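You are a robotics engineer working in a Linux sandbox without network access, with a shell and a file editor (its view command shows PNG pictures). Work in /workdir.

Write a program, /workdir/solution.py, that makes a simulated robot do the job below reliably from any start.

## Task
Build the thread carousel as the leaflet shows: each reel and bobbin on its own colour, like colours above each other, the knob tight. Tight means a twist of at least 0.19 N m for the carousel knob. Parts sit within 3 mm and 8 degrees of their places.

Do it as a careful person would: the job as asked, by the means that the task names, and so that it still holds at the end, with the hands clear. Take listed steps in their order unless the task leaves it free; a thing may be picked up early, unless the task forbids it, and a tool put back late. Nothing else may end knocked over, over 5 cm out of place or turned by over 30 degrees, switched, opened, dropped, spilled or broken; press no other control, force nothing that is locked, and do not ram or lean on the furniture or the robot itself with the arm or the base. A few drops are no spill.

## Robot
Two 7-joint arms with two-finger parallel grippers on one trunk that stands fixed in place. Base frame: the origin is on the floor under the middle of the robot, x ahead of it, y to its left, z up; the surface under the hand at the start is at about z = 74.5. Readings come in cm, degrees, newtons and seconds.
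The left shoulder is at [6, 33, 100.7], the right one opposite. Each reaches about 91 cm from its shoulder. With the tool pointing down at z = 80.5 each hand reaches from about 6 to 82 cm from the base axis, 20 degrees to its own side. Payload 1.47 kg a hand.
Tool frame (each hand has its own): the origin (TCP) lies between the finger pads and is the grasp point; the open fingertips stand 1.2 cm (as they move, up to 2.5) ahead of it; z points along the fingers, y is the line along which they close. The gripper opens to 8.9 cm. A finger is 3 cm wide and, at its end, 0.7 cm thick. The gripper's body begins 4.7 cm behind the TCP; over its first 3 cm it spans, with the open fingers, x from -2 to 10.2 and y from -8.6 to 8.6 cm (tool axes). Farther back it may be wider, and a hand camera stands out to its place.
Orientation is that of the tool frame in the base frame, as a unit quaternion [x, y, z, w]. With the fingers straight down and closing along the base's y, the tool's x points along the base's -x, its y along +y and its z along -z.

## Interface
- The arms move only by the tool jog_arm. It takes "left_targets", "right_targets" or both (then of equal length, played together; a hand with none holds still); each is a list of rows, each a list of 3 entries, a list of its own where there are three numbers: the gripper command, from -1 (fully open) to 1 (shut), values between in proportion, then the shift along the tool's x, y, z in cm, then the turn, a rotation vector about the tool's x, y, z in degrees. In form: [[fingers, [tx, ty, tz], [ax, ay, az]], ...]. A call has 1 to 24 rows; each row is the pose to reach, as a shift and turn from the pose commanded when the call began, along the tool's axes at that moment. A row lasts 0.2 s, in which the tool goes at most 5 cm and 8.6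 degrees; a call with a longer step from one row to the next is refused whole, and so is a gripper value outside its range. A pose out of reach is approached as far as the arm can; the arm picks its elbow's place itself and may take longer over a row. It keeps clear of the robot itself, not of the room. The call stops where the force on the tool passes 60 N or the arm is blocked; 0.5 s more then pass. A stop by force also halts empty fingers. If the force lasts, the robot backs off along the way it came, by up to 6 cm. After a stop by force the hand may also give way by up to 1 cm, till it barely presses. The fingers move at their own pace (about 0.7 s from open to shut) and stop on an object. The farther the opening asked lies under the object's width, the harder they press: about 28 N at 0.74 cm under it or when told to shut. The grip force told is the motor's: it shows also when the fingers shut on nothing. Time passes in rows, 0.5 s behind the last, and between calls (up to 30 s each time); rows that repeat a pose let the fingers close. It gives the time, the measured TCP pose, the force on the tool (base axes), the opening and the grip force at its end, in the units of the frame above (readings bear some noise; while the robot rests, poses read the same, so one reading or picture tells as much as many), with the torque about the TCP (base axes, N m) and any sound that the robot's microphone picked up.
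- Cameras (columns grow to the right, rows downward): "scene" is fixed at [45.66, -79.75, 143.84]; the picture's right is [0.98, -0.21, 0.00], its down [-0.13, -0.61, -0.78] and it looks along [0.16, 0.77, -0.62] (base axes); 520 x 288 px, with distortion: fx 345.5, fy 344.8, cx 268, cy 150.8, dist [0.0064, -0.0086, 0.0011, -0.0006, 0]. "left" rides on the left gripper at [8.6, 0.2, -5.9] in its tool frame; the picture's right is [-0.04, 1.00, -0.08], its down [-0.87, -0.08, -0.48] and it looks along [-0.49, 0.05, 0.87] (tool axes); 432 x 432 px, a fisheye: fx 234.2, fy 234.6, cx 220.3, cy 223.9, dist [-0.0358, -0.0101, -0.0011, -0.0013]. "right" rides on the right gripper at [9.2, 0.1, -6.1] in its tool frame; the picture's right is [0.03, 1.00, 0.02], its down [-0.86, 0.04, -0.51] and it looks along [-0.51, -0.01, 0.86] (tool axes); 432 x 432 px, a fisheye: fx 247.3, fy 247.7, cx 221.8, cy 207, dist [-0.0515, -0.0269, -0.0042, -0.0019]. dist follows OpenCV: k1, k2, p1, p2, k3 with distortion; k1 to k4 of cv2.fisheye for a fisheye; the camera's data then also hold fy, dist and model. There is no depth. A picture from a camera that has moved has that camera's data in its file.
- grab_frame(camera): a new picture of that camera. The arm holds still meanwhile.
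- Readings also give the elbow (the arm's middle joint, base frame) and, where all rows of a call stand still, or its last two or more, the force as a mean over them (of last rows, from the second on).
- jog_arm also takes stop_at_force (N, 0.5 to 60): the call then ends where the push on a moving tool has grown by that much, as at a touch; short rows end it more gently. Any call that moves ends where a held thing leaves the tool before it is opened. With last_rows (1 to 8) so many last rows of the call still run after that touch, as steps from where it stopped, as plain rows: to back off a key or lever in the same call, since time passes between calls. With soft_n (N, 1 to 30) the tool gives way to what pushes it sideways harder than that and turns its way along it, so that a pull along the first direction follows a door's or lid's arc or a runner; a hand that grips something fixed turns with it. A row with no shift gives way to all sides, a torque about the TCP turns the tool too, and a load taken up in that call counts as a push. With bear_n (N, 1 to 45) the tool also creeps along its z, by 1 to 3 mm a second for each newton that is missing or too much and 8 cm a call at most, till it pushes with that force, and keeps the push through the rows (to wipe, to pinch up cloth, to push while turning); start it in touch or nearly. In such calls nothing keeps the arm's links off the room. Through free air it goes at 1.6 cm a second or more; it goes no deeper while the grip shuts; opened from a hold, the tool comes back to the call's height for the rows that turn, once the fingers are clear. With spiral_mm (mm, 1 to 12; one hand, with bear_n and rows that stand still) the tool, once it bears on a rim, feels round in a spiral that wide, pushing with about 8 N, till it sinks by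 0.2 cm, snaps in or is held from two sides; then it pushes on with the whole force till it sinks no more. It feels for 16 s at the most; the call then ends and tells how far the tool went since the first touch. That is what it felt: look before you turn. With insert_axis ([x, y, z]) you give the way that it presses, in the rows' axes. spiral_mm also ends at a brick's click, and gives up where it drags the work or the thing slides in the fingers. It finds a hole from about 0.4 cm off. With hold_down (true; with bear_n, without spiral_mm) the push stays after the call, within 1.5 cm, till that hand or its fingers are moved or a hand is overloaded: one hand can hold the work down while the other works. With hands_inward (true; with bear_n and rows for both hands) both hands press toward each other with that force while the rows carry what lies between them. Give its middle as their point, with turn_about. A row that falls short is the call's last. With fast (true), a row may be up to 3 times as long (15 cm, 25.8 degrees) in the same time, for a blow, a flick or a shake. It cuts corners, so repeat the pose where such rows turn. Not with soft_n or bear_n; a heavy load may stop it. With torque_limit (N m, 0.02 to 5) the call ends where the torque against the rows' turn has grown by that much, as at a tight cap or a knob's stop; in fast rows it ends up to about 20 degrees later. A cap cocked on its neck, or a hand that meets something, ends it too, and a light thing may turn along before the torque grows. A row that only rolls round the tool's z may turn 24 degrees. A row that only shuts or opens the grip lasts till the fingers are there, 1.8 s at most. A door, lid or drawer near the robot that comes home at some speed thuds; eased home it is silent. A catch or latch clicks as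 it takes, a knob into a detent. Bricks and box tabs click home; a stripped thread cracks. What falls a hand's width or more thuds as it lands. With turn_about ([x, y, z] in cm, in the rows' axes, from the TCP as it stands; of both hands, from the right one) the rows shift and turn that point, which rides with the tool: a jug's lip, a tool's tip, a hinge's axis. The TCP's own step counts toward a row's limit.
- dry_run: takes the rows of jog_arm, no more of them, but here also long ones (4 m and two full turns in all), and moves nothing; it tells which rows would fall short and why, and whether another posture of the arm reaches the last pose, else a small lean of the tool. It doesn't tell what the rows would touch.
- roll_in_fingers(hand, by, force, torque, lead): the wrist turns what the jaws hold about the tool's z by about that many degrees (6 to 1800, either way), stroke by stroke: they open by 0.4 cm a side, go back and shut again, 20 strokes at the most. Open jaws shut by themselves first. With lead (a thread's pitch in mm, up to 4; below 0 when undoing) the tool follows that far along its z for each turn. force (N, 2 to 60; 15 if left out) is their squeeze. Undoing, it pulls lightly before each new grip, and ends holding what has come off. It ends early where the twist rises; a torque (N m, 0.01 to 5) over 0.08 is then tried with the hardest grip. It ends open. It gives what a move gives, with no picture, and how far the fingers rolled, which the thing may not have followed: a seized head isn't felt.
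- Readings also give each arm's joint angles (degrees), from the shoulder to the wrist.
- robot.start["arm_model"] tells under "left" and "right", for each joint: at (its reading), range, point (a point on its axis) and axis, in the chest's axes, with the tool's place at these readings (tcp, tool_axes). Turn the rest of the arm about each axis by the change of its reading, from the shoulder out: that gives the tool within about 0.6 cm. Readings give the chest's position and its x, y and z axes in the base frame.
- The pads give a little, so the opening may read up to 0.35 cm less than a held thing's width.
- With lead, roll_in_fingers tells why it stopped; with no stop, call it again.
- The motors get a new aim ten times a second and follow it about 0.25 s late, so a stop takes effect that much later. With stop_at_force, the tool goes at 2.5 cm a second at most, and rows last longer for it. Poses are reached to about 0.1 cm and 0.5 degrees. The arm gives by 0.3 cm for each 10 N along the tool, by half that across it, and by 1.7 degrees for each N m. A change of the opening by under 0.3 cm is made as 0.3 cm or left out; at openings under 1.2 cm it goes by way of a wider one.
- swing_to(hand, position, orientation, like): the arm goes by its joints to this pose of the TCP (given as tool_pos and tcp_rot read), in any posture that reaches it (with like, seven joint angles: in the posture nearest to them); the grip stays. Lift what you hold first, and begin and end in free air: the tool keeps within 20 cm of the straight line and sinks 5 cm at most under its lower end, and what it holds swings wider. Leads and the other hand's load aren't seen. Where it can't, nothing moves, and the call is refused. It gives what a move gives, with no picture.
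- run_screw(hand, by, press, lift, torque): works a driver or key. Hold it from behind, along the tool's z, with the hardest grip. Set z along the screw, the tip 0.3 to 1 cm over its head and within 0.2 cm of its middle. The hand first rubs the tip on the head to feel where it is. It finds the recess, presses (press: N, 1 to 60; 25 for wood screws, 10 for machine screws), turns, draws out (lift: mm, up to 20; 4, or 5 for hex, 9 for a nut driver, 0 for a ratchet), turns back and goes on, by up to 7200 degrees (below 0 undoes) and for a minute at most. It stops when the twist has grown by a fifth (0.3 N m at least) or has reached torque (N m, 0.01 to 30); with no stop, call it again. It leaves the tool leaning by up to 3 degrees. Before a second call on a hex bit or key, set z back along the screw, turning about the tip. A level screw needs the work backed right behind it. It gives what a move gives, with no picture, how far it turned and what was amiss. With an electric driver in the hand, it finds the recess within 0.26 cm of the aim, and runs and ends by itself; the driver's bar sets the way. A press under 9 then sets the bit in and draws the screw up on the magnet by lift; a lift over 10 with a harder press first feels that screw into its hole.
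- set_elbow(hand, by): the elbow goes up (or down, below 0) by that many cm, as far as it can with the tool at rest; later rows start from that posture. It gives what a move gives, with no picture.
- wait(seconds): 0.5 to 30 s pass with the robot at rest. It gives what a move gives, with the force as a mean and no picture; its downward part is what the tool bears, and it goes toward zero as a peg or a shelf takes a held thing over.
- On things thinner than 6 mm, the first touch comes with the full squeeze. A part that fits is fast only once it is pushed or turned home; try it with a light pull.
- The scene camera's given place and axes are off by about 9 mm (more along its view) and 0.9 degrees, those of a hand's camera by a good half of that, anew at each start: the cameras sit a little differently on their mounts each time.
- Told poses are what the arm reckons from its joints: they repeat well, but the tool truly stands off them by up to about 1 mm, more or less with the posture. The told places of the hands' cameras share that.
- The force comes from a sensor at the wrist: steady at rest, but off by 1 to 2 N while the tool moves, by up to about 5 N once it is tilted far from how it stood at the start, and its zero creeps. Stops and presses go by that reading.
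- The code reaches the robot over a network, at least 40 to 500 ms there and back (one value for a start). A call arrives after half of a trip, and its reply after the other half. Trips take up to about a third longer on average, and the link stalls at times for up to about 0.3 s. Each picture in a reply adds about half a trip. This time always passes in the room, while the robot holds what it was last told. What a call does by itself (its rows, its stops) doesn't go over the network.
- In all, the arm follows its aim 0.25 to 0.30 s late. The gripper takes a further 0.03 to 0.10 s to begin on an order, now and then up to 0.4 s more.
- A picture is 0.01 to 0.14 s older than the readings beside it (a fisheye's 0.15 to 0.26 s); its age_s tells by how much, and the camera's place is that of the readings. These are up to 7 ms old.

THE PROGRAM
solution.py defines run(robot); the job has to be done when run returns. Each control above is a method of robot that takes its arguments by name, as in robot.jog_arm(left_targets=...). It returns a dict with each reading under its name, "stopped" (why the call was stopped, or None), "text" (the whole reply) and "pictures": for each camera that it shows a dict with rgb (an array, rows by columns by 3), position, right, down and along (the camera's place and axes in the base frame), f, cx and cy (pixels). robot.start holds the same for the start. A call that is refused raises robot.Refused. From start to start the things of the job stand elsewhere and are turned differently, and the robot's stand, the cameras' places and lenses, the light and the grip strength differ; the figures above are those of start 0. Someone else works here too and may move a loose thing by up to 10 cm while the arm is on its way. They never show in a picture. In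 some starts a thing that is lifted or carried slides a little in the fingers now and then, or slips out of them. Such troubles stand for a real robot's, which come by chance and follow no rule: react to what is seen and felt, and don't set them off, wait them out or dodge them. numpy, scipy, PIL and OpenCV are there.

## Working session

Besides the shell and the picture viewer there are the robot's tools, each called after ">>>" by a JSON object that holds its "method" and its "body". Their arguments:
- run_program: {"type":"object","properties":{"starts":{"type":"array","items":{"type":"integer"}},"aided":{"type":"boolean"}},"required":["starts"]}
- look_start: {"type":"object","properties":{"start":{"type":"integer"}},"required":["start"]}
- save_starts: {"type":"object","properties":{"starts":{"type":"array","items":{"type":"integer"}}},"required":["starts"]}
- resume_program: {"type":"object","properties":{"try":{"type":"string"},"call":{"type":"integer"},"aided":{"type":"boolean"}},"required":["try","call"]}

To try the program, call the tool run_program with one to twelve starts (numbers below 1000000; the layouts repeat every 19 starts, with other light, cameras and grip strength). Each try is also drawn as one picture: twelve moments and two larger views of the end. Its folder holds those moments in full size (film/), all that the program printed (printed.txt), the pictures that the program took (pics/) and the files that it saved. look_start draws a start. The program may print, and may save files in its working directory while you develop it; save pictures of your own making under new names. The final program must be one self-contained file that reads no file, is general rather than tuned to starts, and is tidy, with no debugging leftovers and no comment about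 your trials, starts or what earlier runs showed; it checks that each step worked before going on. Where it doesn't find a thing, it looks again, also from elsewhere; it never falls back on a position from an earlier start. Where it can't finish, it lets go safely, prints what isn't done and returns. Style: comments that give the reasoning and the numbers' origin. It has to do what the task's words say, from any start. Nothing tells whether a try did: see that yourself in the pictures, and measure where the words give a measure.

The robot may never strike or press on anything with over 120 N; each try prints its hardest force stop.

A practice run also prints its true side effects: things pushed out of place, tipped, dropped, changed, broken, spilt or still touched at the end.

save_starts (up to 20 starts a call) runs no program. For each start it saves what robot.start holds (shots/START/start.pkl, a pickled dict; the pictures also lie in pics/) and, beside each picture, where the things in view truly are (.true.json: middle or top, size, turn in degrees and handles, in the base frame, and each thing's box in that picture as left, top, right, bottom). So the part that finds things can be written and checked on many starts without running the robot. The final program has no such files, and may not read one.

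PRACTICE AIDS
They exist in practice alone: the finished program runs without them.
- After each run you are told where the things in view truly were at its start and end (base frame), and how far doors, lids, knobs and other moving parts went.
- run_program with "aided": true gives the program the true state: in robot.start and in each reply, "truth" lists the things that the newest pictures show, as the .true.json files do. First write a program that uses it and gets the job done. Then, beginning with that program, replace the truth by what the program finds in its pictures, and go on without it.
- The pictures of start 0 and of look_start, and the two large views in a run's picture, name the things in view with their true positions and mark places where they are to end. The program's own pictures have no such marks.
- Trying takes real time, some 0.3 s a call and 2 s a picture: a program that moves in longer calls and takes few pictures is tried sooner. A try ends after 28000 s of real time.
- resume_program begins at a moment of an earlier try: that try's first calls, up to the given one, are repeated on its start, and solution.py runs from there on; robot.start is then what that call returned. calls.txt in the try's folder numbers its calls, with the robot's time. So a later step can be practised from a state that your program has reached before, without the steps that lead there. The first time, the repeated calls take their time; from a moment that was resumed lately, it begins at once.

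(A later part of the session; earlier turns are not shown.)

```bash
cd /workdir && cat src/f_scene.py
```

```text
# ---------------------------------------------------------------------------
# What is known of the table, and where a hand fits in
# ---------------------------------------------------------------------------

class Scene:
    CELL = 0.5

    def __init__(self):
        self.table, self.scale = 74.5, 1.0      # as told; measured before anything is touched
        self.base = self.deck = None            # the deck only once it sits on the post
        self.colours = None                     # of the spots, in the order of base.spots()
        self.loose, self.fitted, self.boards = {}, [], []
        self.leaflet = np.inf                   # it stands behind the base, no nearer than this
        self.cells = grid(np.arange(20, 90, self.CELL), np.arange(-55, 55, self.CELL), [0]).reshape(140, -1, 3)
        self.on_table = np.zeros(self.cells.shape[:2], bool)

    @property
    def plate(self):
        """The carousel's uppermost plate, by which it is located."""
        return self.deck or self.base

    def measured(self, base, views):
        """Take in one hand's measure of the base; the second hand's is averaged with the first."""
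        share = 0.5 if self.base else 1.0
        self.scale += share * (base.scale - self.scale)
        self.table += share * (base.along(0)[2] - self.table)
        self.colours = self.colours or spot_colours(base, views)
        self.base = Thing(BASE, self.scale, at_height(base.p, self.table + self.scale * POST_TOP / 2),
                          count_from(self.colours, base, views).R)
        self.leaflet = min(self.leaflet, base.p[0] + 13)

    def settled(self, thing, slant=8):
        """A part that slants by less than this stands flat on its floor, whose height is known better than its own."""
        if thing.axis[2] < 0 and thing.shape in REVERSIBLE:
            thing = thing.posed(thing.p, thing.R * [1, -1, -1])
        if thing.tilt > slant:
            return thing
        foot = thing.p[2] - thing.height / 2
        sink = min((foot - self.floor(thing.p, margin, thing.shape) for margin in (0, thing.radius)), key=abs)
        return thing.posed(thing.p - sink * (abs(sink) < 0.65) * UP, swing(thing.axis, UP) @ thing.R)

    def map_table(self, views):
        under = [gap(self.cells, thing.p) < thing.radius + thing.height / 2 + 3 for thing in self.things()]
        under += [board.distance(self.cells) < 2 for board in self.boards]
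        self.on_table = bare_table(self.cells + self.table * UP, views) | np.any(under, axis=0)

    def move_carousel(self, plate):
        if self.deck:
            spin = plate.R @ self.base.R.T
            # The deck has a few degrees of play on the post.
            self.base = self.base.posed(at_height(plate.p, self.base.p[2]),
                                        plate.R if norm(rotvec_of(spin)) > 7 else None)
            self.deck = plate
        else:
            self.base = plate

    def seat(self, name):
        """The part as it is to sit on the carousel."""
        shape, colour = name
        plate = self.base if shape in (SPACER, REEL, DECK) else self.deck
        p = plate.along(SEAT[shape] - SEAT.get(plate.shape, 0) + shape.height / 2)
        if colour:
            p = at_height(plate.spots()[self.colours.index(colour)], p[2])
        return Thing(shape, self.scale, p, plate.R, colour)

    def carousel(self):
        return [self.base] + [self.deck if name[0] is DECK else self.seat(name) for name in self.fitted]

    def things(self, but=None):
        return [thing for thing in self.carousel() + list(self.loose.values()) if thing.name != but]

    def obstacles(self, but):
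        return np.vstack([thing.surface() for thing in self.things(but)] + [board.pegs for board in self.boards])

    def floor(self, points, margin=0.0, but=None):
        """The height of the table, board or plate under each point."""
        z = np.full(np.shape(points)[:-1], self.table)
        for board in self.boards:
            z = np.where(board.distance(points) <= margin, self.table + BOARD, z)
        for plate in (self.loose.get((DECK, None)), self.base, self.deck):
            if plate and plate.shape is not but:
                z = np.where(gap(points, plate.p) <= plate.radius + margin, plate.along(PLATE[plate.shape.name])[2], z)
        return z

    def clearance(self, arm, p, axes, opening, points):
        """The room round the hand. Its body, whose shape is known less well, counts as 0.6 cm larger."""
        boxes = hand_boxes(opening)
        spare = np.r_[np.zeros(4), np.full(len(boxes) - 4, 0.6)]
        corners = p + box_corners(boxes) @ axes.T
        over_floor = (corners[..., 2] - self.floor(corners, 0.3)).min(axis=1) + np.where(spare, 0, 0.5)
        # The leaflet stands behind the parts, 3 cm at least, and leans back at 60 degrees.
        foot = max(self.leaflet, (p + 2.5 * axes[:, 2])[0] + 3.0)
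        before_leaflet = (0.87 * (foot - corners[..., 0]) + 0.5 * (corners[..., 2] - self.table)).min(axis=1)
        room = np.min([box_distance((points - p) @ axes, boxes).min(axis=0, initial=9), over_floor, before_leaflet + 0.6], axis=0)
        wrist = arm.wrist(p, axes)
        round_wrist = min(norm(points - wrist, axis=1).min(initial=99), wrist[2] - self.table) - 7.0
        return min((room - spare).min(), round_wrist)

    def safe_height(self, arm, p, axes, points):
        """How high the TCP has to be at this place for hand, wrist and load to pass 2 cm
        over all that is within 3 cm of them, and over a reel that may have been moved here."""
        balls = [(corner, 1.5, 0.0) for corner in box_corners(hand_boxes(arm.opening)).reshape(-1, 3) @ axes.T]
        balls += [(share * (arm.wrist(p, axes) - p), 7.0, 7.0) for share in (0.7, 1.0)]
        if arm.held:
            balls += [(point, 0.0, 0.0) for point in arm.held.surface()[::3] @ axes.T]
        points = points[gap(points, p) < 40]
        return 2.0 + max(points[gap(points, p + offset) < wide + 3.0, 2].max(initial=self.table + 5.0) + deep - offset[2]
                         for offset, wide, deep in balls)

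    def best_pose(self, arm, options, points, least):
        """Of the (cost, TCP, axes, opening) options, the best one that the arm reaches, also from
        above, counting lack of room and the turn to get there as costs."""
        best = None
        heading = split_axes(arm.axes)[0]
        rated = [(cost + 0.001 * abs(arm.roll(p, axes)) + 0.002 * abs(wrap(split_axes(axes)[0] - heading)), p, axes, opening)
                 for cost, p, axes, opening in options
                 if arm.reaches(p, axes) and arm.reaches(p + 6 * UP, axes) and abs(arm.roll(p, axes)) < 152]
        for cost, p, axes, opening in sorted(rated, key=lambda option: option[0]):
            if best and cost > best[0]:
                break
            room = self.clearance(arm, p, axes, opening, points)
            cost += 25 * max(0.0, 0.7 - room) ** 2
            if room > least and (not best or cost < best[0]):
                best = cost, p, axes, opening
        return best

    def grasp(self, arm, part, failed):
        """How to take a part. Best is along its axis, so that it can go straight onto the carousel.
        A far one needs a leaning hand. A lying one is taken with so much lean that a quarter
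        turn of the hand stands it up, or else anyhow, to be laid where there is room for that."""
        if part.tilt < 40:
            frame, top, tall, depth = swing(UP, part.axis), part.along(part.shape.height), part.height, DEPTH[part.shape]
            ways = [(heading, lean, (lean > 0) * 0.5 + (lean > 10) * 3 + lean / 25)
                    for heading in np.arange(0.0, 360.0, 7.5) for lean in (0, 5, 10, 20, 27, 35, 42, 50)]
        else:
            frame, top, tall, depth = np.eye(3), part.p + part.radius * UP, part.width, part.radius + 0.8
            by_sides = {55: 0, 50: 0.3, -30: 0.6, 45: 0.9, -25: 1.2, -20: 1.5, 0: 6, 15: 6.5, 30: 7}
            by_ends = {0: 7, 15: 7.3, 30: 7.6, 45: 8}
            ways = [(bearing(part.axis) + 90 * k, lean, cost)
                    for k, leans in enumerate((by_sides, by_ends) * 2) for lean, cost in leans.items()]
        if part.shape is DECK:
            tall = part.height - PLATE["deck"]
            # Its turn on the post is prescribed, and the wrist has to be able to get there.
            spin = bearing(self.base.R[:, 0]) - bearing(part.R[:, 0]) - arm.outward(self.base.p)
            ways = [way for way in ways if abs(wrap(way[0] + spin)) < 125]
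        options = []
        for heading, lean, cost in ways:
            axes = frame @ tool_axes(heading, lean)
            width = part.across(axes[:, 1])
            cost += 8.0 * sum(abs(wrap(2 * (heading - other))) < 50 for other in failed)
            cost += 6.0 * (part.shape not in REVERSIBLE and axes[:, 2] @ part.axis > 0.1)
            # A leaning finger takes the part near its lower corner, which must clear the floor.
            aside = np.clip(lean / 25, -1, 1)
            deepest = min(depth, tall - 0.28 - (1.5 - abs(aside)) * np.sin(np.radians(abs(lean))))
            for extra, deep, shift, play in ((0, 1, 0, 1.8), (0.4, 1, 0, 1.1), (0.9, 1, 0.5, 1.1), (0.9, 1, -0.5, 1.1),
                                             (2.0, 0.65 if part.tilt < 40 else 0.8, 0, 1.1), (5, 1, 1, 0.7), (5, 1, -1, 0.7)):
                if abs(aside + shift) <= 1 and width + play < OPEN:
                    p = top - deep * deepest * frame[:, 2] - axes @ [-aside - shift, 0, fingertip(width)]
                    options.append((cost + extra, p, axes, width + play))
        return self.best_pose(arm, options, self.obstacles(part.name), -0.15)

    def seating(self, arm, spins=np.arange(-180.0, 180.0, 3.0)):
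        """The hand's pose that puts what it holds on its seat; only the deck's turn is prescribed."""
        part = arm.load
        seat = self.seat(part.name)
        upright = swing(part.axis, UP)
        if part.shape is DECK:
            spins = [bearing(seat.R[:, 0]) - bearing((upright @ part.R)[:, 0])]
        options = []
        for spin in spins:
            axes = turn(spin * UP) @ upright @ arm.axes
            # From outside, the camera sees most of the plate.
            cost = -0.1 * axes[:2, 0] @ (seat.p - self.base.p)[:2]
            options += [(cost + 8 * short, seat.p + short * UP - axes @ arm.held.p, axes, part.width + 0.7)
                        for short in SHORT.get(part.shape, (0,))]
        points = self.obstacles(part.name) if part.colour else np.zeros((0, 3))
        return self.best_pose(arm, options, points, -0.2)

    def room(self, ignore=()):
        """For each cell, how far it is to the table's edge, a board or a thing."""
        room = cv2.distanceTransform(np.pad(self.on_table, 1).astype(np.uint8), cv2.DIST_L2, 5)[1:-1, 1:-1] * self.CELL
        away = [board.distance(self.cells) for board in self.boards]
        away += [gap(self.cells, thing.p) - max(thing.radius, thing.height / 2 * np.sin(np.radians(thing.tilt)))
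                 for thing in [self.base, *self.loose.values()] if thing.shape not in ignore]
        return np.min([room - 1.5, self.leaflet - self.cells[..., 0]] + away, axis=0)

    def work_spot(self, arms):
        """Where the base should stand: near both shoulders, clear of the rest, with a free straight way there."""
        room = self.room(ignore=(BASE,)).astype(np.float32) - self.base.radius
        ways = self.base.p[:2] + np.linspace(0, 1, 30)[:, None, None, None] * (self.cells - self.base.p)[..., :2]
        along = sample(room, (ways - self.cells[0, 0, :2])[..., ::-1] / self.CELL)
        cost = np.maximum(np.max([gap(self.cells, arm.shoulder) for arm in arms], axis=0), 53.0)
        cost += 0.8 * np.maximum(0, 5 - room) + 0.05 * gap(self.cells, self.base.p)
        cost[(along.min(axis=0) < np.minimum(along[0] - 0.2, 0.8))] = np.inf
        return at_height(self.cells[np.unravel_index(cost.argmin(), cost.shape)], self.base.p[2])

    def setting_down(self, arm, spots=None):
        """The hand's pose that stands what it holds on free table, where it can be taken from
        straight above. If the hand can't turn or sink that far, the part may drop the last bit,
        from a slant well short of tipping, or is laid down again."""
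        part = arm.load
        spins = [0.0] if spots else np.arange(0.0, 360.0, 15.0)
        if not spots:
            room = self.room() - max(part.radius, part.height / 2)
            cost = np.maximum(0, 5 - room) + 0.1 * np.abs(gap(self.cells, arm.shoulder) - 46)
            cost += 0.3 * np.maximum(0, 24 - gap(self.cells, self.base.p))
            cost[(room < 1.2) | (gap(self.cells, arm.shoulder) > 65)] = np.inf
            spots = []
            while np.isfinite(cost.min()) and len(spots) < 12:
                spots.append((cost.min(), self.cells[np.unravel_index(cost.argmin(), cost.shape)]))
                cost[gap(self.cells, spots[-1][1]) < 7] = np.inf
        ends = (1, -1) if part.shape in REVERSIBLE else (1,)
        tipping = np.degrees(np.arctan2(2 * part.radius, part.height))
        opening = min(arm.held_width + 1.5, OPEN)
        corners = box_corners(hand_boxes(opening)[:2]).reshape(-1, 3) - arm.held.p
        options = []
        for end, slant in product(ends, list(np.arange(0, 0.45 * tipping, 5.0)) + [90.0]):
            axes = swing(end * part.axis, UP) @ arm.axes
            axes = turn(-slant * unit(split_axes(axes)[1])) @ axes
            a = np.radians(slant)
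            height = self.table + part.height / 2 * np.cos(a) + part.radius * np.sin(a)
            drop = max(0.0, self.table + 0.2 - height - (corners @ axes[2]).min())
            if norm(split_axes(axes)[1]) < 62 and drop < tipping / 35:
                for spin in spins:
                    spun = turn(spin * UP) @ axes
                    options += [(cost + slant / 8 + 3 * drop, at_height(spot, height + drop) - spun @ arm.held.p, spun, opening)
                                for cost, spot in spots]
        return self.best_pose(arm, options, self.obstacles(part.name), 0.2)
```

```bash
cd /workdir && cat src/e_arm.py; cat lg.sh; ls runs/023_start55; ./lg.sh 023_start55 40 125 | cut -c1-260
```

```text
# ---------------------------------------------------------------------------
# The arms
# ---------------------------------------------------------------------------

class Trouble(Exception):
    """A step did not work out."""


class Arm:
    # From the arm model: the wrist lies 24.7 cm behind the TCP and 7.6 cm off the tool's
    # axis, and at most 64.9 cm from the shoulder.
    WRIST_BACK, WRIST_OFF, STRETCH = 24.7, 7.6, 64.0

    def __init__(self, robot, side, state):
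        self.robot, self.side, self.state = robot, side, state
        self.sign = 1 if side == "left" else -1
        self.shoulder = np.array(robot.start["chest position"], float) + [6.0, 33.0 * self.sign, 0.0]
        self.mount = Mount(robot.start["pictures"][side], self.tcp, self.axes)
        self.asked_opening = self.opening
        self.held = None        # the part between the jaws, in the tool frame
        self.parked = False
        self.cramped = False    # a move fell short

    def read(self, name):
        return np.array(self.state[f"{self.side}_{name}"], float)

    @property
    def tcp(self):
        return self.read("tool_pos")

    @property
    def axes(self):
        return Rotation.from_quat(self.read("tcp_rot")).as_matrix()

    @property
    def opening(self):
        return float(self.read("opening"))

    @property
    def load(self):
        """The held part, in the base frame."""
        return self.held.posed(self.tcp + self.axes @ self.held.p, self.axes @ self.held.R)

    @load.setter
    def load(self, part):
        self.held = part.posed((part.p - self.tcp) @ self.axes, self.axes.T @ part.R)

    @property
    def held_width(self):
        return self.held.across([0, 1, 0])

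    @property
    def holds(self):
        """The jaws are told to shut well under the part's width, so without it they do."""
        return self.held is not None and self.opening > self.held_width - 0.7

    def outward(self, p):
        return bearing(p - self.shoulder)

    def wrist(self, p, axes):
        back = p - self.WRIST_BACK * axes[:, 2]
        home = self.shoulder - back
        return back + self.WRIST_OFF * unit(home - axes[:, 2] * (home @ axes[:, 2]))

    def reaches(self, p, axes):
        return 22.0 < norm(self.wrist(p, axes) - self.shoulder) < self.STRETCH

    def within_reach(self, p, axes):
        """The nearest point toward the shoulder, at the same height, that the arm reaches."""
        while norm(self.wrist(p, axes) - self.shoulder) > self.STRETCH and gap(p, self.shoulder) > 30:
            p = p - 0.25 * level(self.outward(p))
        return p

    def roll(self, p, axes):
        """About what the last joint reads there: 0 with the camera pointing away from the shoulder."""
        return wrap(split_axes(axes)[0] - self.outward(p - self.WRIST_BACK * axes[:, 2]))

    def plain_posture(self, p, axes):
        """Joint angles with the elbow up and in line with the hand, which leave each joint the most room."""
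        return np.array([-self.sign * self.outward(p), 0, 0, 110, 0, 70, self.sign * self.roll(p, axes)])

    @property
    def tangled(self):
        """Left to itself, the arm winds its twisting joints up against each other."""
        twists = (self.read("joint angles") - self.plain_posture(self.tcp, self.axes))[[0, 2, 4]]
        return np.abs(twists).max() > 100

    def line(self, start, end, step=4.0, unwind=False):
        """Rows from one pose to another. With `unwind`, the turn from the present pose goes
        the way round that the last joint's range (175 degrees either way) allows."""
        (p0, axes0), (p1, axes1) = start, end
        (heading0, tilt0), (heading1, tilt1) = split_axes(axes0), split_axes(axes1)
        spin = wrap(heading1 - heading0)
        if unwind:
            joint = self.sign * self.read("joint angles")[6]
            roll = joint + wrap(self.roll(p0, axes0) - joint)
            spin += 360 * round((self.roll(p1, axes1) - roll - spin) / 360)
        # A row may go 5 cm and turn 8.6 degrees.
        count = int(np.ceil(max(norm(p1 - p0) / step, np.hypot(spin, norm(tilt1 - tilt0)) / 8.2, 1)))
        while True:
            rows = [(p0 + t * (p1 - p0), turn(tilt0 + t * (tilt1 - tilt0)) @ tool_axes(heading0 + t * spin))
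                    for t in np.arange(count + 1) / count]
            if all(norm(rotvec_of(a[1].T @ b[1])) < 8.3 for a, b in zip(rows, rows[1:])):
                return rows[1:]
            count += 1

    def call(self, control, **arguments):
        """Run one control; tells why it was stopped, if it was."""
        try:
            reply = getattr(self.robot, control)(**arguments)
        except self.robot.Refused as refusal:
            raise Trouble(f"{control} was refused: {refusal}")
        self.state.update(reply)
        return reply.get("stopped")

    def play(self, poses, **options):
        """Go through the poses, 24 to a call. Rows count from the measured pose, so each
        call also makes up for what the last one fell short."""
        grip = float(np.clip(1 - 2 * self.asked_opening / OPEN, -1, 1))
        for first in range(0, len(poses), 24):
            p0, axes0 = self.tcp, self.axes
            rows = [[grip, (axes0.T @ (p - p0)).tolist(), rotvec_of(axes0.T @ axes).tolist()]
                    for p, axes in poses[first:first + 24]]
            rows[0][2] = (np.array(rows[0][2]) * min(1.0, 8.5 / (norm(rows[0][2]) + 1e-9))).tolist()
            stopped = self.call("jog_arm", **{f"{self.side}_targets": rows}, **options)
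            if stopped:
                return stopped
            p, axes = poses[first:first + 24][-1]
            if "out of reach" in self.state["text"] and norm(p - self.tcp) + norm(rotvec_of(axes @ self.axes.T)) / 5 > 0.4:
                self.cramped = True
                return "the arm does not reach"
        return None

    def move(self, p, axes=None, step=4.0, settle=1, **options):
        poses = self.line((self.tcp, self.axes), (p, self.axes if axes is None else axes), step)
        return self.play(poses + poses[-1:] * settle, **options)

    def lower(self, p, axes=None, slowly=1.2, force=4.0):
        """Go straight down to a pose, or until something is touched. A stop comes 0.25 s late and the
        arm gives 0.3 cm for 10 N, so at the 1 cm/s of the last bit a touch stays under 15 N."""
        axes = self.axes if axes is None else axes
        top = max(self.tcp[2] - 0.1, p[2])
        over, near = (at_height(p, top), axes), (at_height(p, min(top, p[2] + slowly)), axes)
        poses = self.line((self.tcp, self.axes), over) + self.line(over, near) + self.line(near, (p, axes), 0.2)
        return self.play(poses + poses[-1:], stop_at_force=force)

    def press(self, force, **options):
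        return self.play([(self.tcp, self.axes)] * 4, bear_n=force, **options)

    def jaws(self, opening):
        self.asked_opening = float(np.clip(opening, 0, OPEN))
        return self.play([(self.tcp, self.axes)] * 3)

    def look(self):
        picture = self.robot.grab_frame(camera=self.side)["pictures"][self.side]
        return View(picture, self.mount, self.opening)


#!/bin/sh
# lg.sh run from to
awk -v a=$2 -v b=$3 '{n=substr($1,2)+0; if(n>=a&&n<=b)print}' /workdir/runs/$1/log.txt | sed -E 's/stopped in row [0-9]+ \((left|right) hand\): //; s/the force on the tool changed by as much as was asked/TOUCH/; s/ +/ /g; s/\[ /[/g; s/ \]/]/g; s/ J[-0-9,]+//; s/Tz -?0\.0[01]? //; s/ [0-9]+s\]/]/'| cut -c1-210
calls.txt
film
film.png
log.txt
pics
printed.txt
shots.pkl
solution.py
states.pkl
[40] look 18 look_from<calibrate
[41] l look_from.travel [57.02 -18.93 95.09] h-32 l30 w8.88 F [0. 0. -0.2] Tz -0.02 
[42] look 19 look_from<calibrate
[43] l look_from.travel [75.28 9.49 95.1] h-32 l30 w8.88 F [-0.1 0.4 0.] Tz -0.04 
[44] look 20 look_from<calibrate
[45] l look_from.travel [66.94 -4.62 105.77] h-32 l15 w8.88 F [0. 0.3 -0.1] Tz -0.03 
[46] look 21 look_from<calibrate
[47] l look_from.travel [65.93 -10.93 94.62] h23 l25 w8.88 F [0.1 -0.1 -0.3] 
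[48] look 22 look_from<calibrate
[49] l look_from.travel [64.46 -2.4 95.62] h98 l0 w8.88 F [-0.1 -0.1 -0.2] 
[50] look 23 look_from<calibrate
[51] l look_from.travel [71.46 11.8 94.42] h-18 l32 w8.88 F [0. 0.2 -0.1] Tz -0.03 
[52] look 24 look_from<scan
[53] l look_from.travel [73.09 32.35 94.42] h-1 l32 w8.88 F [0.1 -0.1 0.] 
[54] look 25 look_from<scan
[55] l look_from.travel [57.84 23.18 94.68] h-11 l30 w8.88 F [0.4 0.2 0.] Tz -0.03 
[56] look 26 look_from<scan
[57] l travel.untangle [46.03 17.99 109.47] h-21 l0 w8.88 F [-0.2 0. -0.2] 
[58] l travel.untangle [45.98 17.98 109.36] h-21 l0 w8.88 F [0.1 0.1 -0.1] hand=left position=[46.0, 18.0, 109.37931383938624] like=[20.57331480598045, 0.0, 0.0, 110.0, 0.0, 70.0, -0.13576843080744538] orientat
[59] l look_from.travel [56.42 39.7 94.93] h7 l28 w8.88 F [0.2 0.1 -0.2] Tz -0.02 
[60] look 27 look_from<scan
[61] l look_from.travel [40.15 35.66 96.4] h4 l14 w8.88 F [0. 0. 0.1] 
[62] look 28 look_from<scan
[63] l look_from.travel [41.44 17.2 96.04] h-24 l18 w8.88 F [-0.1 -0.1 -0.2] 
[64] look 29 look_from<scan
[64] found spacer 0.71 [85.55 8.46 79.19] at [85.55 8.46 79.19] tilt 0.0
[64] found red reel 0.78 [58.54 26.53 77.71] at [58.54 26.53 77.71] tilt 0.0
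[64] found orange reel 0.73 [76.31 29.57 78.52] at [76.31 29.57 78.52] tilt 0.0
[64] found yellow reel 0.64 [86.33 17.41 77.7] at [86.33 17.41 77.7] tilt 0.0
[64] found green reel 0.71 [75.57 15.4 78.51] at [75.57 15.4 78.51] tilt 0.0
[64] found blue reel 0.72 [58.05 14.81 77.7] at [58.05 14.81 77.7] tilt 0.0
[64] found purple reel 0.76 [75.66 23.61 78.47] at [75.66 23.61 78.47] tilt 0.0
[64] found black reel 0.69 [83.61 25.23 78.46] at [83.61 25.23 78.46] tilt 0.0
[64] found red bobbin 0.68 [71.44 12.02 76.83] at [71.44 12.02 76.83] tilt 0.0
[64] found orange bobbin 0.79 [66.69 15.78 76.84] at [66.69 15.78 76.84] tilt 0.0
[64] found yellow bobbin 0.85 [72.08 26.67 76.82] at [72.08 26.67 76.82] tilt 0.0
[64] found green bobbin 0.76 [64.18 21.4 76.82] at [64.18 21.4 76.82] tilt 0.0
[64] found blue bobbin 0.82 [64.46 29.09 76.8] at [64.46 29.09 76.8] tilt 0.0
[64] found purple bobbin 0.71 [67.71 31.95 76.84] at [67.71 31.95 76.84] tilt 0.0
[64] found black bobbin 0.72 [70.61 22.21 76.8] at [70.61 22.21 76.8] tilt 0.0
[65] l draw_base_near.travel [67.46 -5.19 89.54] h-35 l45 w4.99 F [0. 0.2 0.1] Tz -0.04 
[66] look 30 draw_base_near<run
[66] track base 1 sc 0.95 moved [-0.02 -0.06 0.] 0.0 at [73.27 -9.38 83.06] tilt 0.0
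[67] l draw_base_near.move [72.62 -8.95 83.33] h-35 l45 w4.99 F [0. 0.2 0.1] Tz -0.05 
[68] l draw_base_near.jaws [72.66 -8.91 83.35] h-35 l45 w1.4 F [1. 0.7 2.1] Tz -0.03 
[69] l draw_base_near.move [72.65 -8.91 83.35] h-35 l45 w1.4 F [3.5 -0.3 0.1] Tz -0.08 
[70] l draw_base_near.move [66.64 -6.97 83.46] h-35 l45 w0.0 F [0.1 0. -0.5] Tz -0.04 the held thing left the tool
[71] l draw_base_near.move [66.67 -7.01 83.3] h-35 l45 w0.0 F [-0.1 0.2 0.2] Tz -0.05 
[72] l draw_base_near.jaws [66.66 -7.01 83.3] h-35 l45 w4.99 F [0.2 0.1 0.1] Tz -0.06 
[73] l draw_base_near.move [62.55 -4.04 88.05] h-35 l45 w4.99 F [0. 0.4 -0.7] Tz -0.06 
[74] l look_from.travel [65.09 -5.71 96.15] h-34 l32 w4.99 F [0. 0.1 0.1] Tz -0.03 
[75] look 31 look_from<look_at_carousel
[75] track base 1 sc 0.12 moved [-0.54 0.35 0.] 0.3 at [66.77 -7.11 83.06] tilt 0.0
[75] track base 1 sc 0.96 moved [-0.02 -0.04 0.] -0.3 at [71.89 -10.39 83.06] tilt 0.0
[76] l draw_base_near.travel [66.06 -6.22 89.61] h-36 l45 w4.99 F [0. 0.2 0.1] Tz -0.05 
[77] look 32 draw_base_near<run
[77] track base 1 sc 0.95 moved [0.01 0.01 0.] 0.1 at [71.9 -10.39 83.06] tilt 0.0
[78] l draw_base_near.move [71.27 -9.9 83.23] h-36 l45 w4.99 F [0. 0.2 0.] Tz -0.05 
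[79] l draw_base_near.jaws [71.25 -9.9 83.22] h-35 l45 w1.36 F [-0.1 0.1 0.] Tz -0.06 
[80] l draw_base_near.move [71.24 -9.9 83.22] h-36 l45 w1.36 F [0.9 -0.4 -4.9] Tz 0.03 
[81] l draw_base_near.move [61.04 -5.8 83.81] h-36 l45 w0.0 F [0.3 0.2 0.] Tz -0.04 the held thing left the tool
[82] l draw_base_near.move [61.03 -5.86 83.29] h-36 l45 w0.0 F [0.1 0.2 0.] Tz -0.04 
[83] l draw_base_near.jaws [61.01 -5.83 83.25] h-36 l45 w4.99 F [0.1 0.2 0.1] Tz -0.05 
[84] l draw_base_near.move [57.01 -2.91 88.17] h-36 l45 w4.99 F [0.2 -0.1 0.2] Tz -0.03 
[85] l look_from.travel [59.41 -4.46 96.] h-36 l32 w4.99 F [0.1 0.1 0.] Tz -0.03 
[86] look 33 look_from<look_at_carousel
[86] track base 1 sc 0.03 moved [-0.2 -0.46 -0.] -0.6 at [61.46 -6.77 83.06] tilt 0.0
[86] track base 1 sc 0.88 moved [0.08 0.05 0.] -0.3 at [66.54 -10.56 83.06] tilt 0.0
[87] l draw_base_near.travel [60.91 -6.21 89.7] h-37 l45 w4.99 F [0.2 0.1 0.1] Tz -0.04 
[88] look 34 draw_base_near<run
[88] track base 1 sc 0.80 moved [-0.01 0.03 0.] 0.0 at [66.53 -10.53 83.06] tilt 0.0
[89] l draw_base_near.move [65.87 -10.04 83.2] h-37 l45 w4.99 F [0.1 0.1 0.1] Tz -0.05 
[90] l draw_base_near.jaws [65.94 -9.92 83.18] h-37 l45 w1.03 F [0.7 3.9 0.2] Tz -0.27 
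[91] l draw_base_near.move [65.76 -10.06 83.33] h-37 l45 w1.03 F [-0.2 4.2 -2.1] Tz -0.26 
[92] l draw_base_near.move [46.4 -0.35 83.61] h-38 l45 w1.0 F [2.3 -0.7 -7.6] Tz 0.12 
[93] l draw_base_near.move [46.48 -0.28 83.48] h-37 l45 w1.0 F [3.2 2.3 -4.3] Tz 0.11 
[94] l draw_base_near.jaws [46.47 -0.31 83.51] h-37 l45 w4.96 F [0. 0.4 0.1] Tz -0.05 
[95] l draw_base_near.move [42.39 2.74 88.15] h-37 l45 w4.96 F [0.1 0.1 0.] Tz -0.05 
[96] l look_from.travel [44.44 1.83 96.46] h-39 l27 w4.96 F [0. 0.1 0.1] Tz -0.03 
[97] look 35 look_from<look_at_carousel
[97] track base 1 sc 0.83 moved [0.25 -0.12 0.] 2.6 at [47.35 -0.87 83.06] tilt 0.0
[97] PART spacer
[98] l pick.travel [85.02 8.8 87.77] h-38 l35 w4.49 F [0. 0. 0.1] Tz -0.03 
[99] look 36 pick<fit_part
[99] track spacer 1 sc 0.74 moved [0.03 0.09 0.] 0.0 at [85.58 8.55 79.19] tilt 0.0
[100] l pick.lower [85.12 8.86 83.94] h-37 l35 w4.49 F [0. 0. 0.] Tz -0.02 
[101] look 37 pick<fit_part
[101] track spacer 1 sc 0.68 moved [-0.01 -0.03 0.] 0.0 at [85.57 8.52 79.19] tilt 0.0
[101] track spacer 2 sc 0.71 moved [-0.01 -0.02 0.] 0.0 at [85.57 8.53 79.19] tilt 0.0
[102] l pick.jaws [85.12 8.87 83.95] h-37 l35 w2.76 F [0.2 0.1 0.] Tz -0.04 
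[103] l set_down.travel [51.62 35.53 87.9] h-37 l35 w2.76 F [0. 0.1 -0.2] Tz -0.03 
[104] look 38 set_down<fit_part
[104] load sc 0.79 [-2.24 0.06 4.23] at [52.04 35.12 83.15] tilt 0.1
[105] l set_down.lower [51.68 35.58 83.97] h-37 l35 w2.76 F [0. 0.1 0.6] Tz -0.03 TOUCH
[106] l let_go.jaws [51.72 35.49 83.99] h-37 l35 w4.15 F [0.1 0. 0.] Tz -0.03 
[107] l let_go.move [51.68 35.47 87.94] h-37 l35 w4.15 F [0.1 0.1 -0.2] Tz -0.04 
[107] PART spacer
[108] l pick.travel [52.04 35.22 87.83] h-37 l0 w4.44 F [0. 0. -0.1] 
[109] look 39 pick<fit_part
[109] track spacer 1 sc 0.87 moved [-0.11 0.08 0.] -0.0 at [51.99 35.25 79.19] tilt 0.0
[110] l pick.lower [52. 35.22 83.78] h-37 l0 w4.44 F [-0.1 0.1 -0.1] 
[111] look 40 pick<fit_part
[111] track spacer 1 sc 0.77 moved [-0.02 0.02 0.] -0.0 at [51.97 35.27 79.19] tilt 0.0
[111] track spacer 2 sc 0.81 moved [-0. 0. 0.] -0.0 at [51.99 35.25 79.19] tilt 0.0
[112] l pick.jaws [52.01 35.22 83.79] h-37 l0 w2.76 F [0. -0.1 0.1] 
[113] l insert.travel [47.36 -0.87 104.18] h-37 l0 w2.76 F [0. 0. -0.4] 
[114] look 41 insert<fit_part
[114] load sc 0.55 [-0.09 0.05 4.6] at [47.24 -0.87 99.58] tilt 0.3
[114] track base 1 sc 0.89 moved [-0.06 0.08 0.] -0.2 at [47.29 -0.78 83.06] tilt 0.0
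[115] l insert.move [47.38 -0.79 100.37] h-37 l0 w2.76 F [-0.1 0.1 -0.4] Tz -0.02 
[116] look 42 insert<fit_part
[116] load sc 0.66 [-0.09 0.03 4.6] at [47.31 -0.75 95.77] tilt 0.3
[116] track base 2 sc 0.87 moved [-0. 0. 0.] -0.0 at [47.29 -0.78 83.06] tilt 0.0
[117] l insert.move [47.36 -0.75 99.64] h-37 l0 w2.76 F [0.1 0.1 -0.6] 
[118] l push_home.lower [47.41 -0.88 99.59] h-38 l0 w2.76 F [0. -0.1 0.2] TOUCH
[119] l push_home.press [47.41 -0.88 99.58] h-37 l0 w2.76 F [0.2 -0.5 4.6] Tz -0.02 bear_n=5 soft_n=2 
[120] l push_home.press [47.43 -0.65 95.36] h-38 l2 w2.68 F [0. -0.2 0.3] Tz -0.02 bear_n=5 spiral_mm=3 the left tool went since the first touch: [0.01, 0.24, -4.21] | it sank and bears again, or is held from t
[121] l push_home.lower [47.44 -0.52 95.22] h-37 l0 w2.68 F [0.5 1.5 -0.2] Tz -0.02 TOUCH
[122] l push_home.press [47.48 -0.52 95.19] h-37 l0 w2.68 F [-0.2 2.5 4.7] bear_n=5 soft_n=2 
[123] l push_home.press [47.47 -0.21 92.04] h-37 l2 w2.68 F [0.1 1. -1.] Tz -0.02 bear_n=5 spiral_mm=3 the left tool went since the first touch: [-0.02, 0.28, -3.17] | it sank and bears again, or is held from t
[124] l insert.move [47.49 -0.2 100.43] h-37 l3 w2.68 F [0. -0.2 -0.3] Tz -0.02 
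[125] l insert.move [47.37 -0.82 100.25] h-38 l0 w2.68 F [0.1 0.1 -0.4] Tz -0.02 
```

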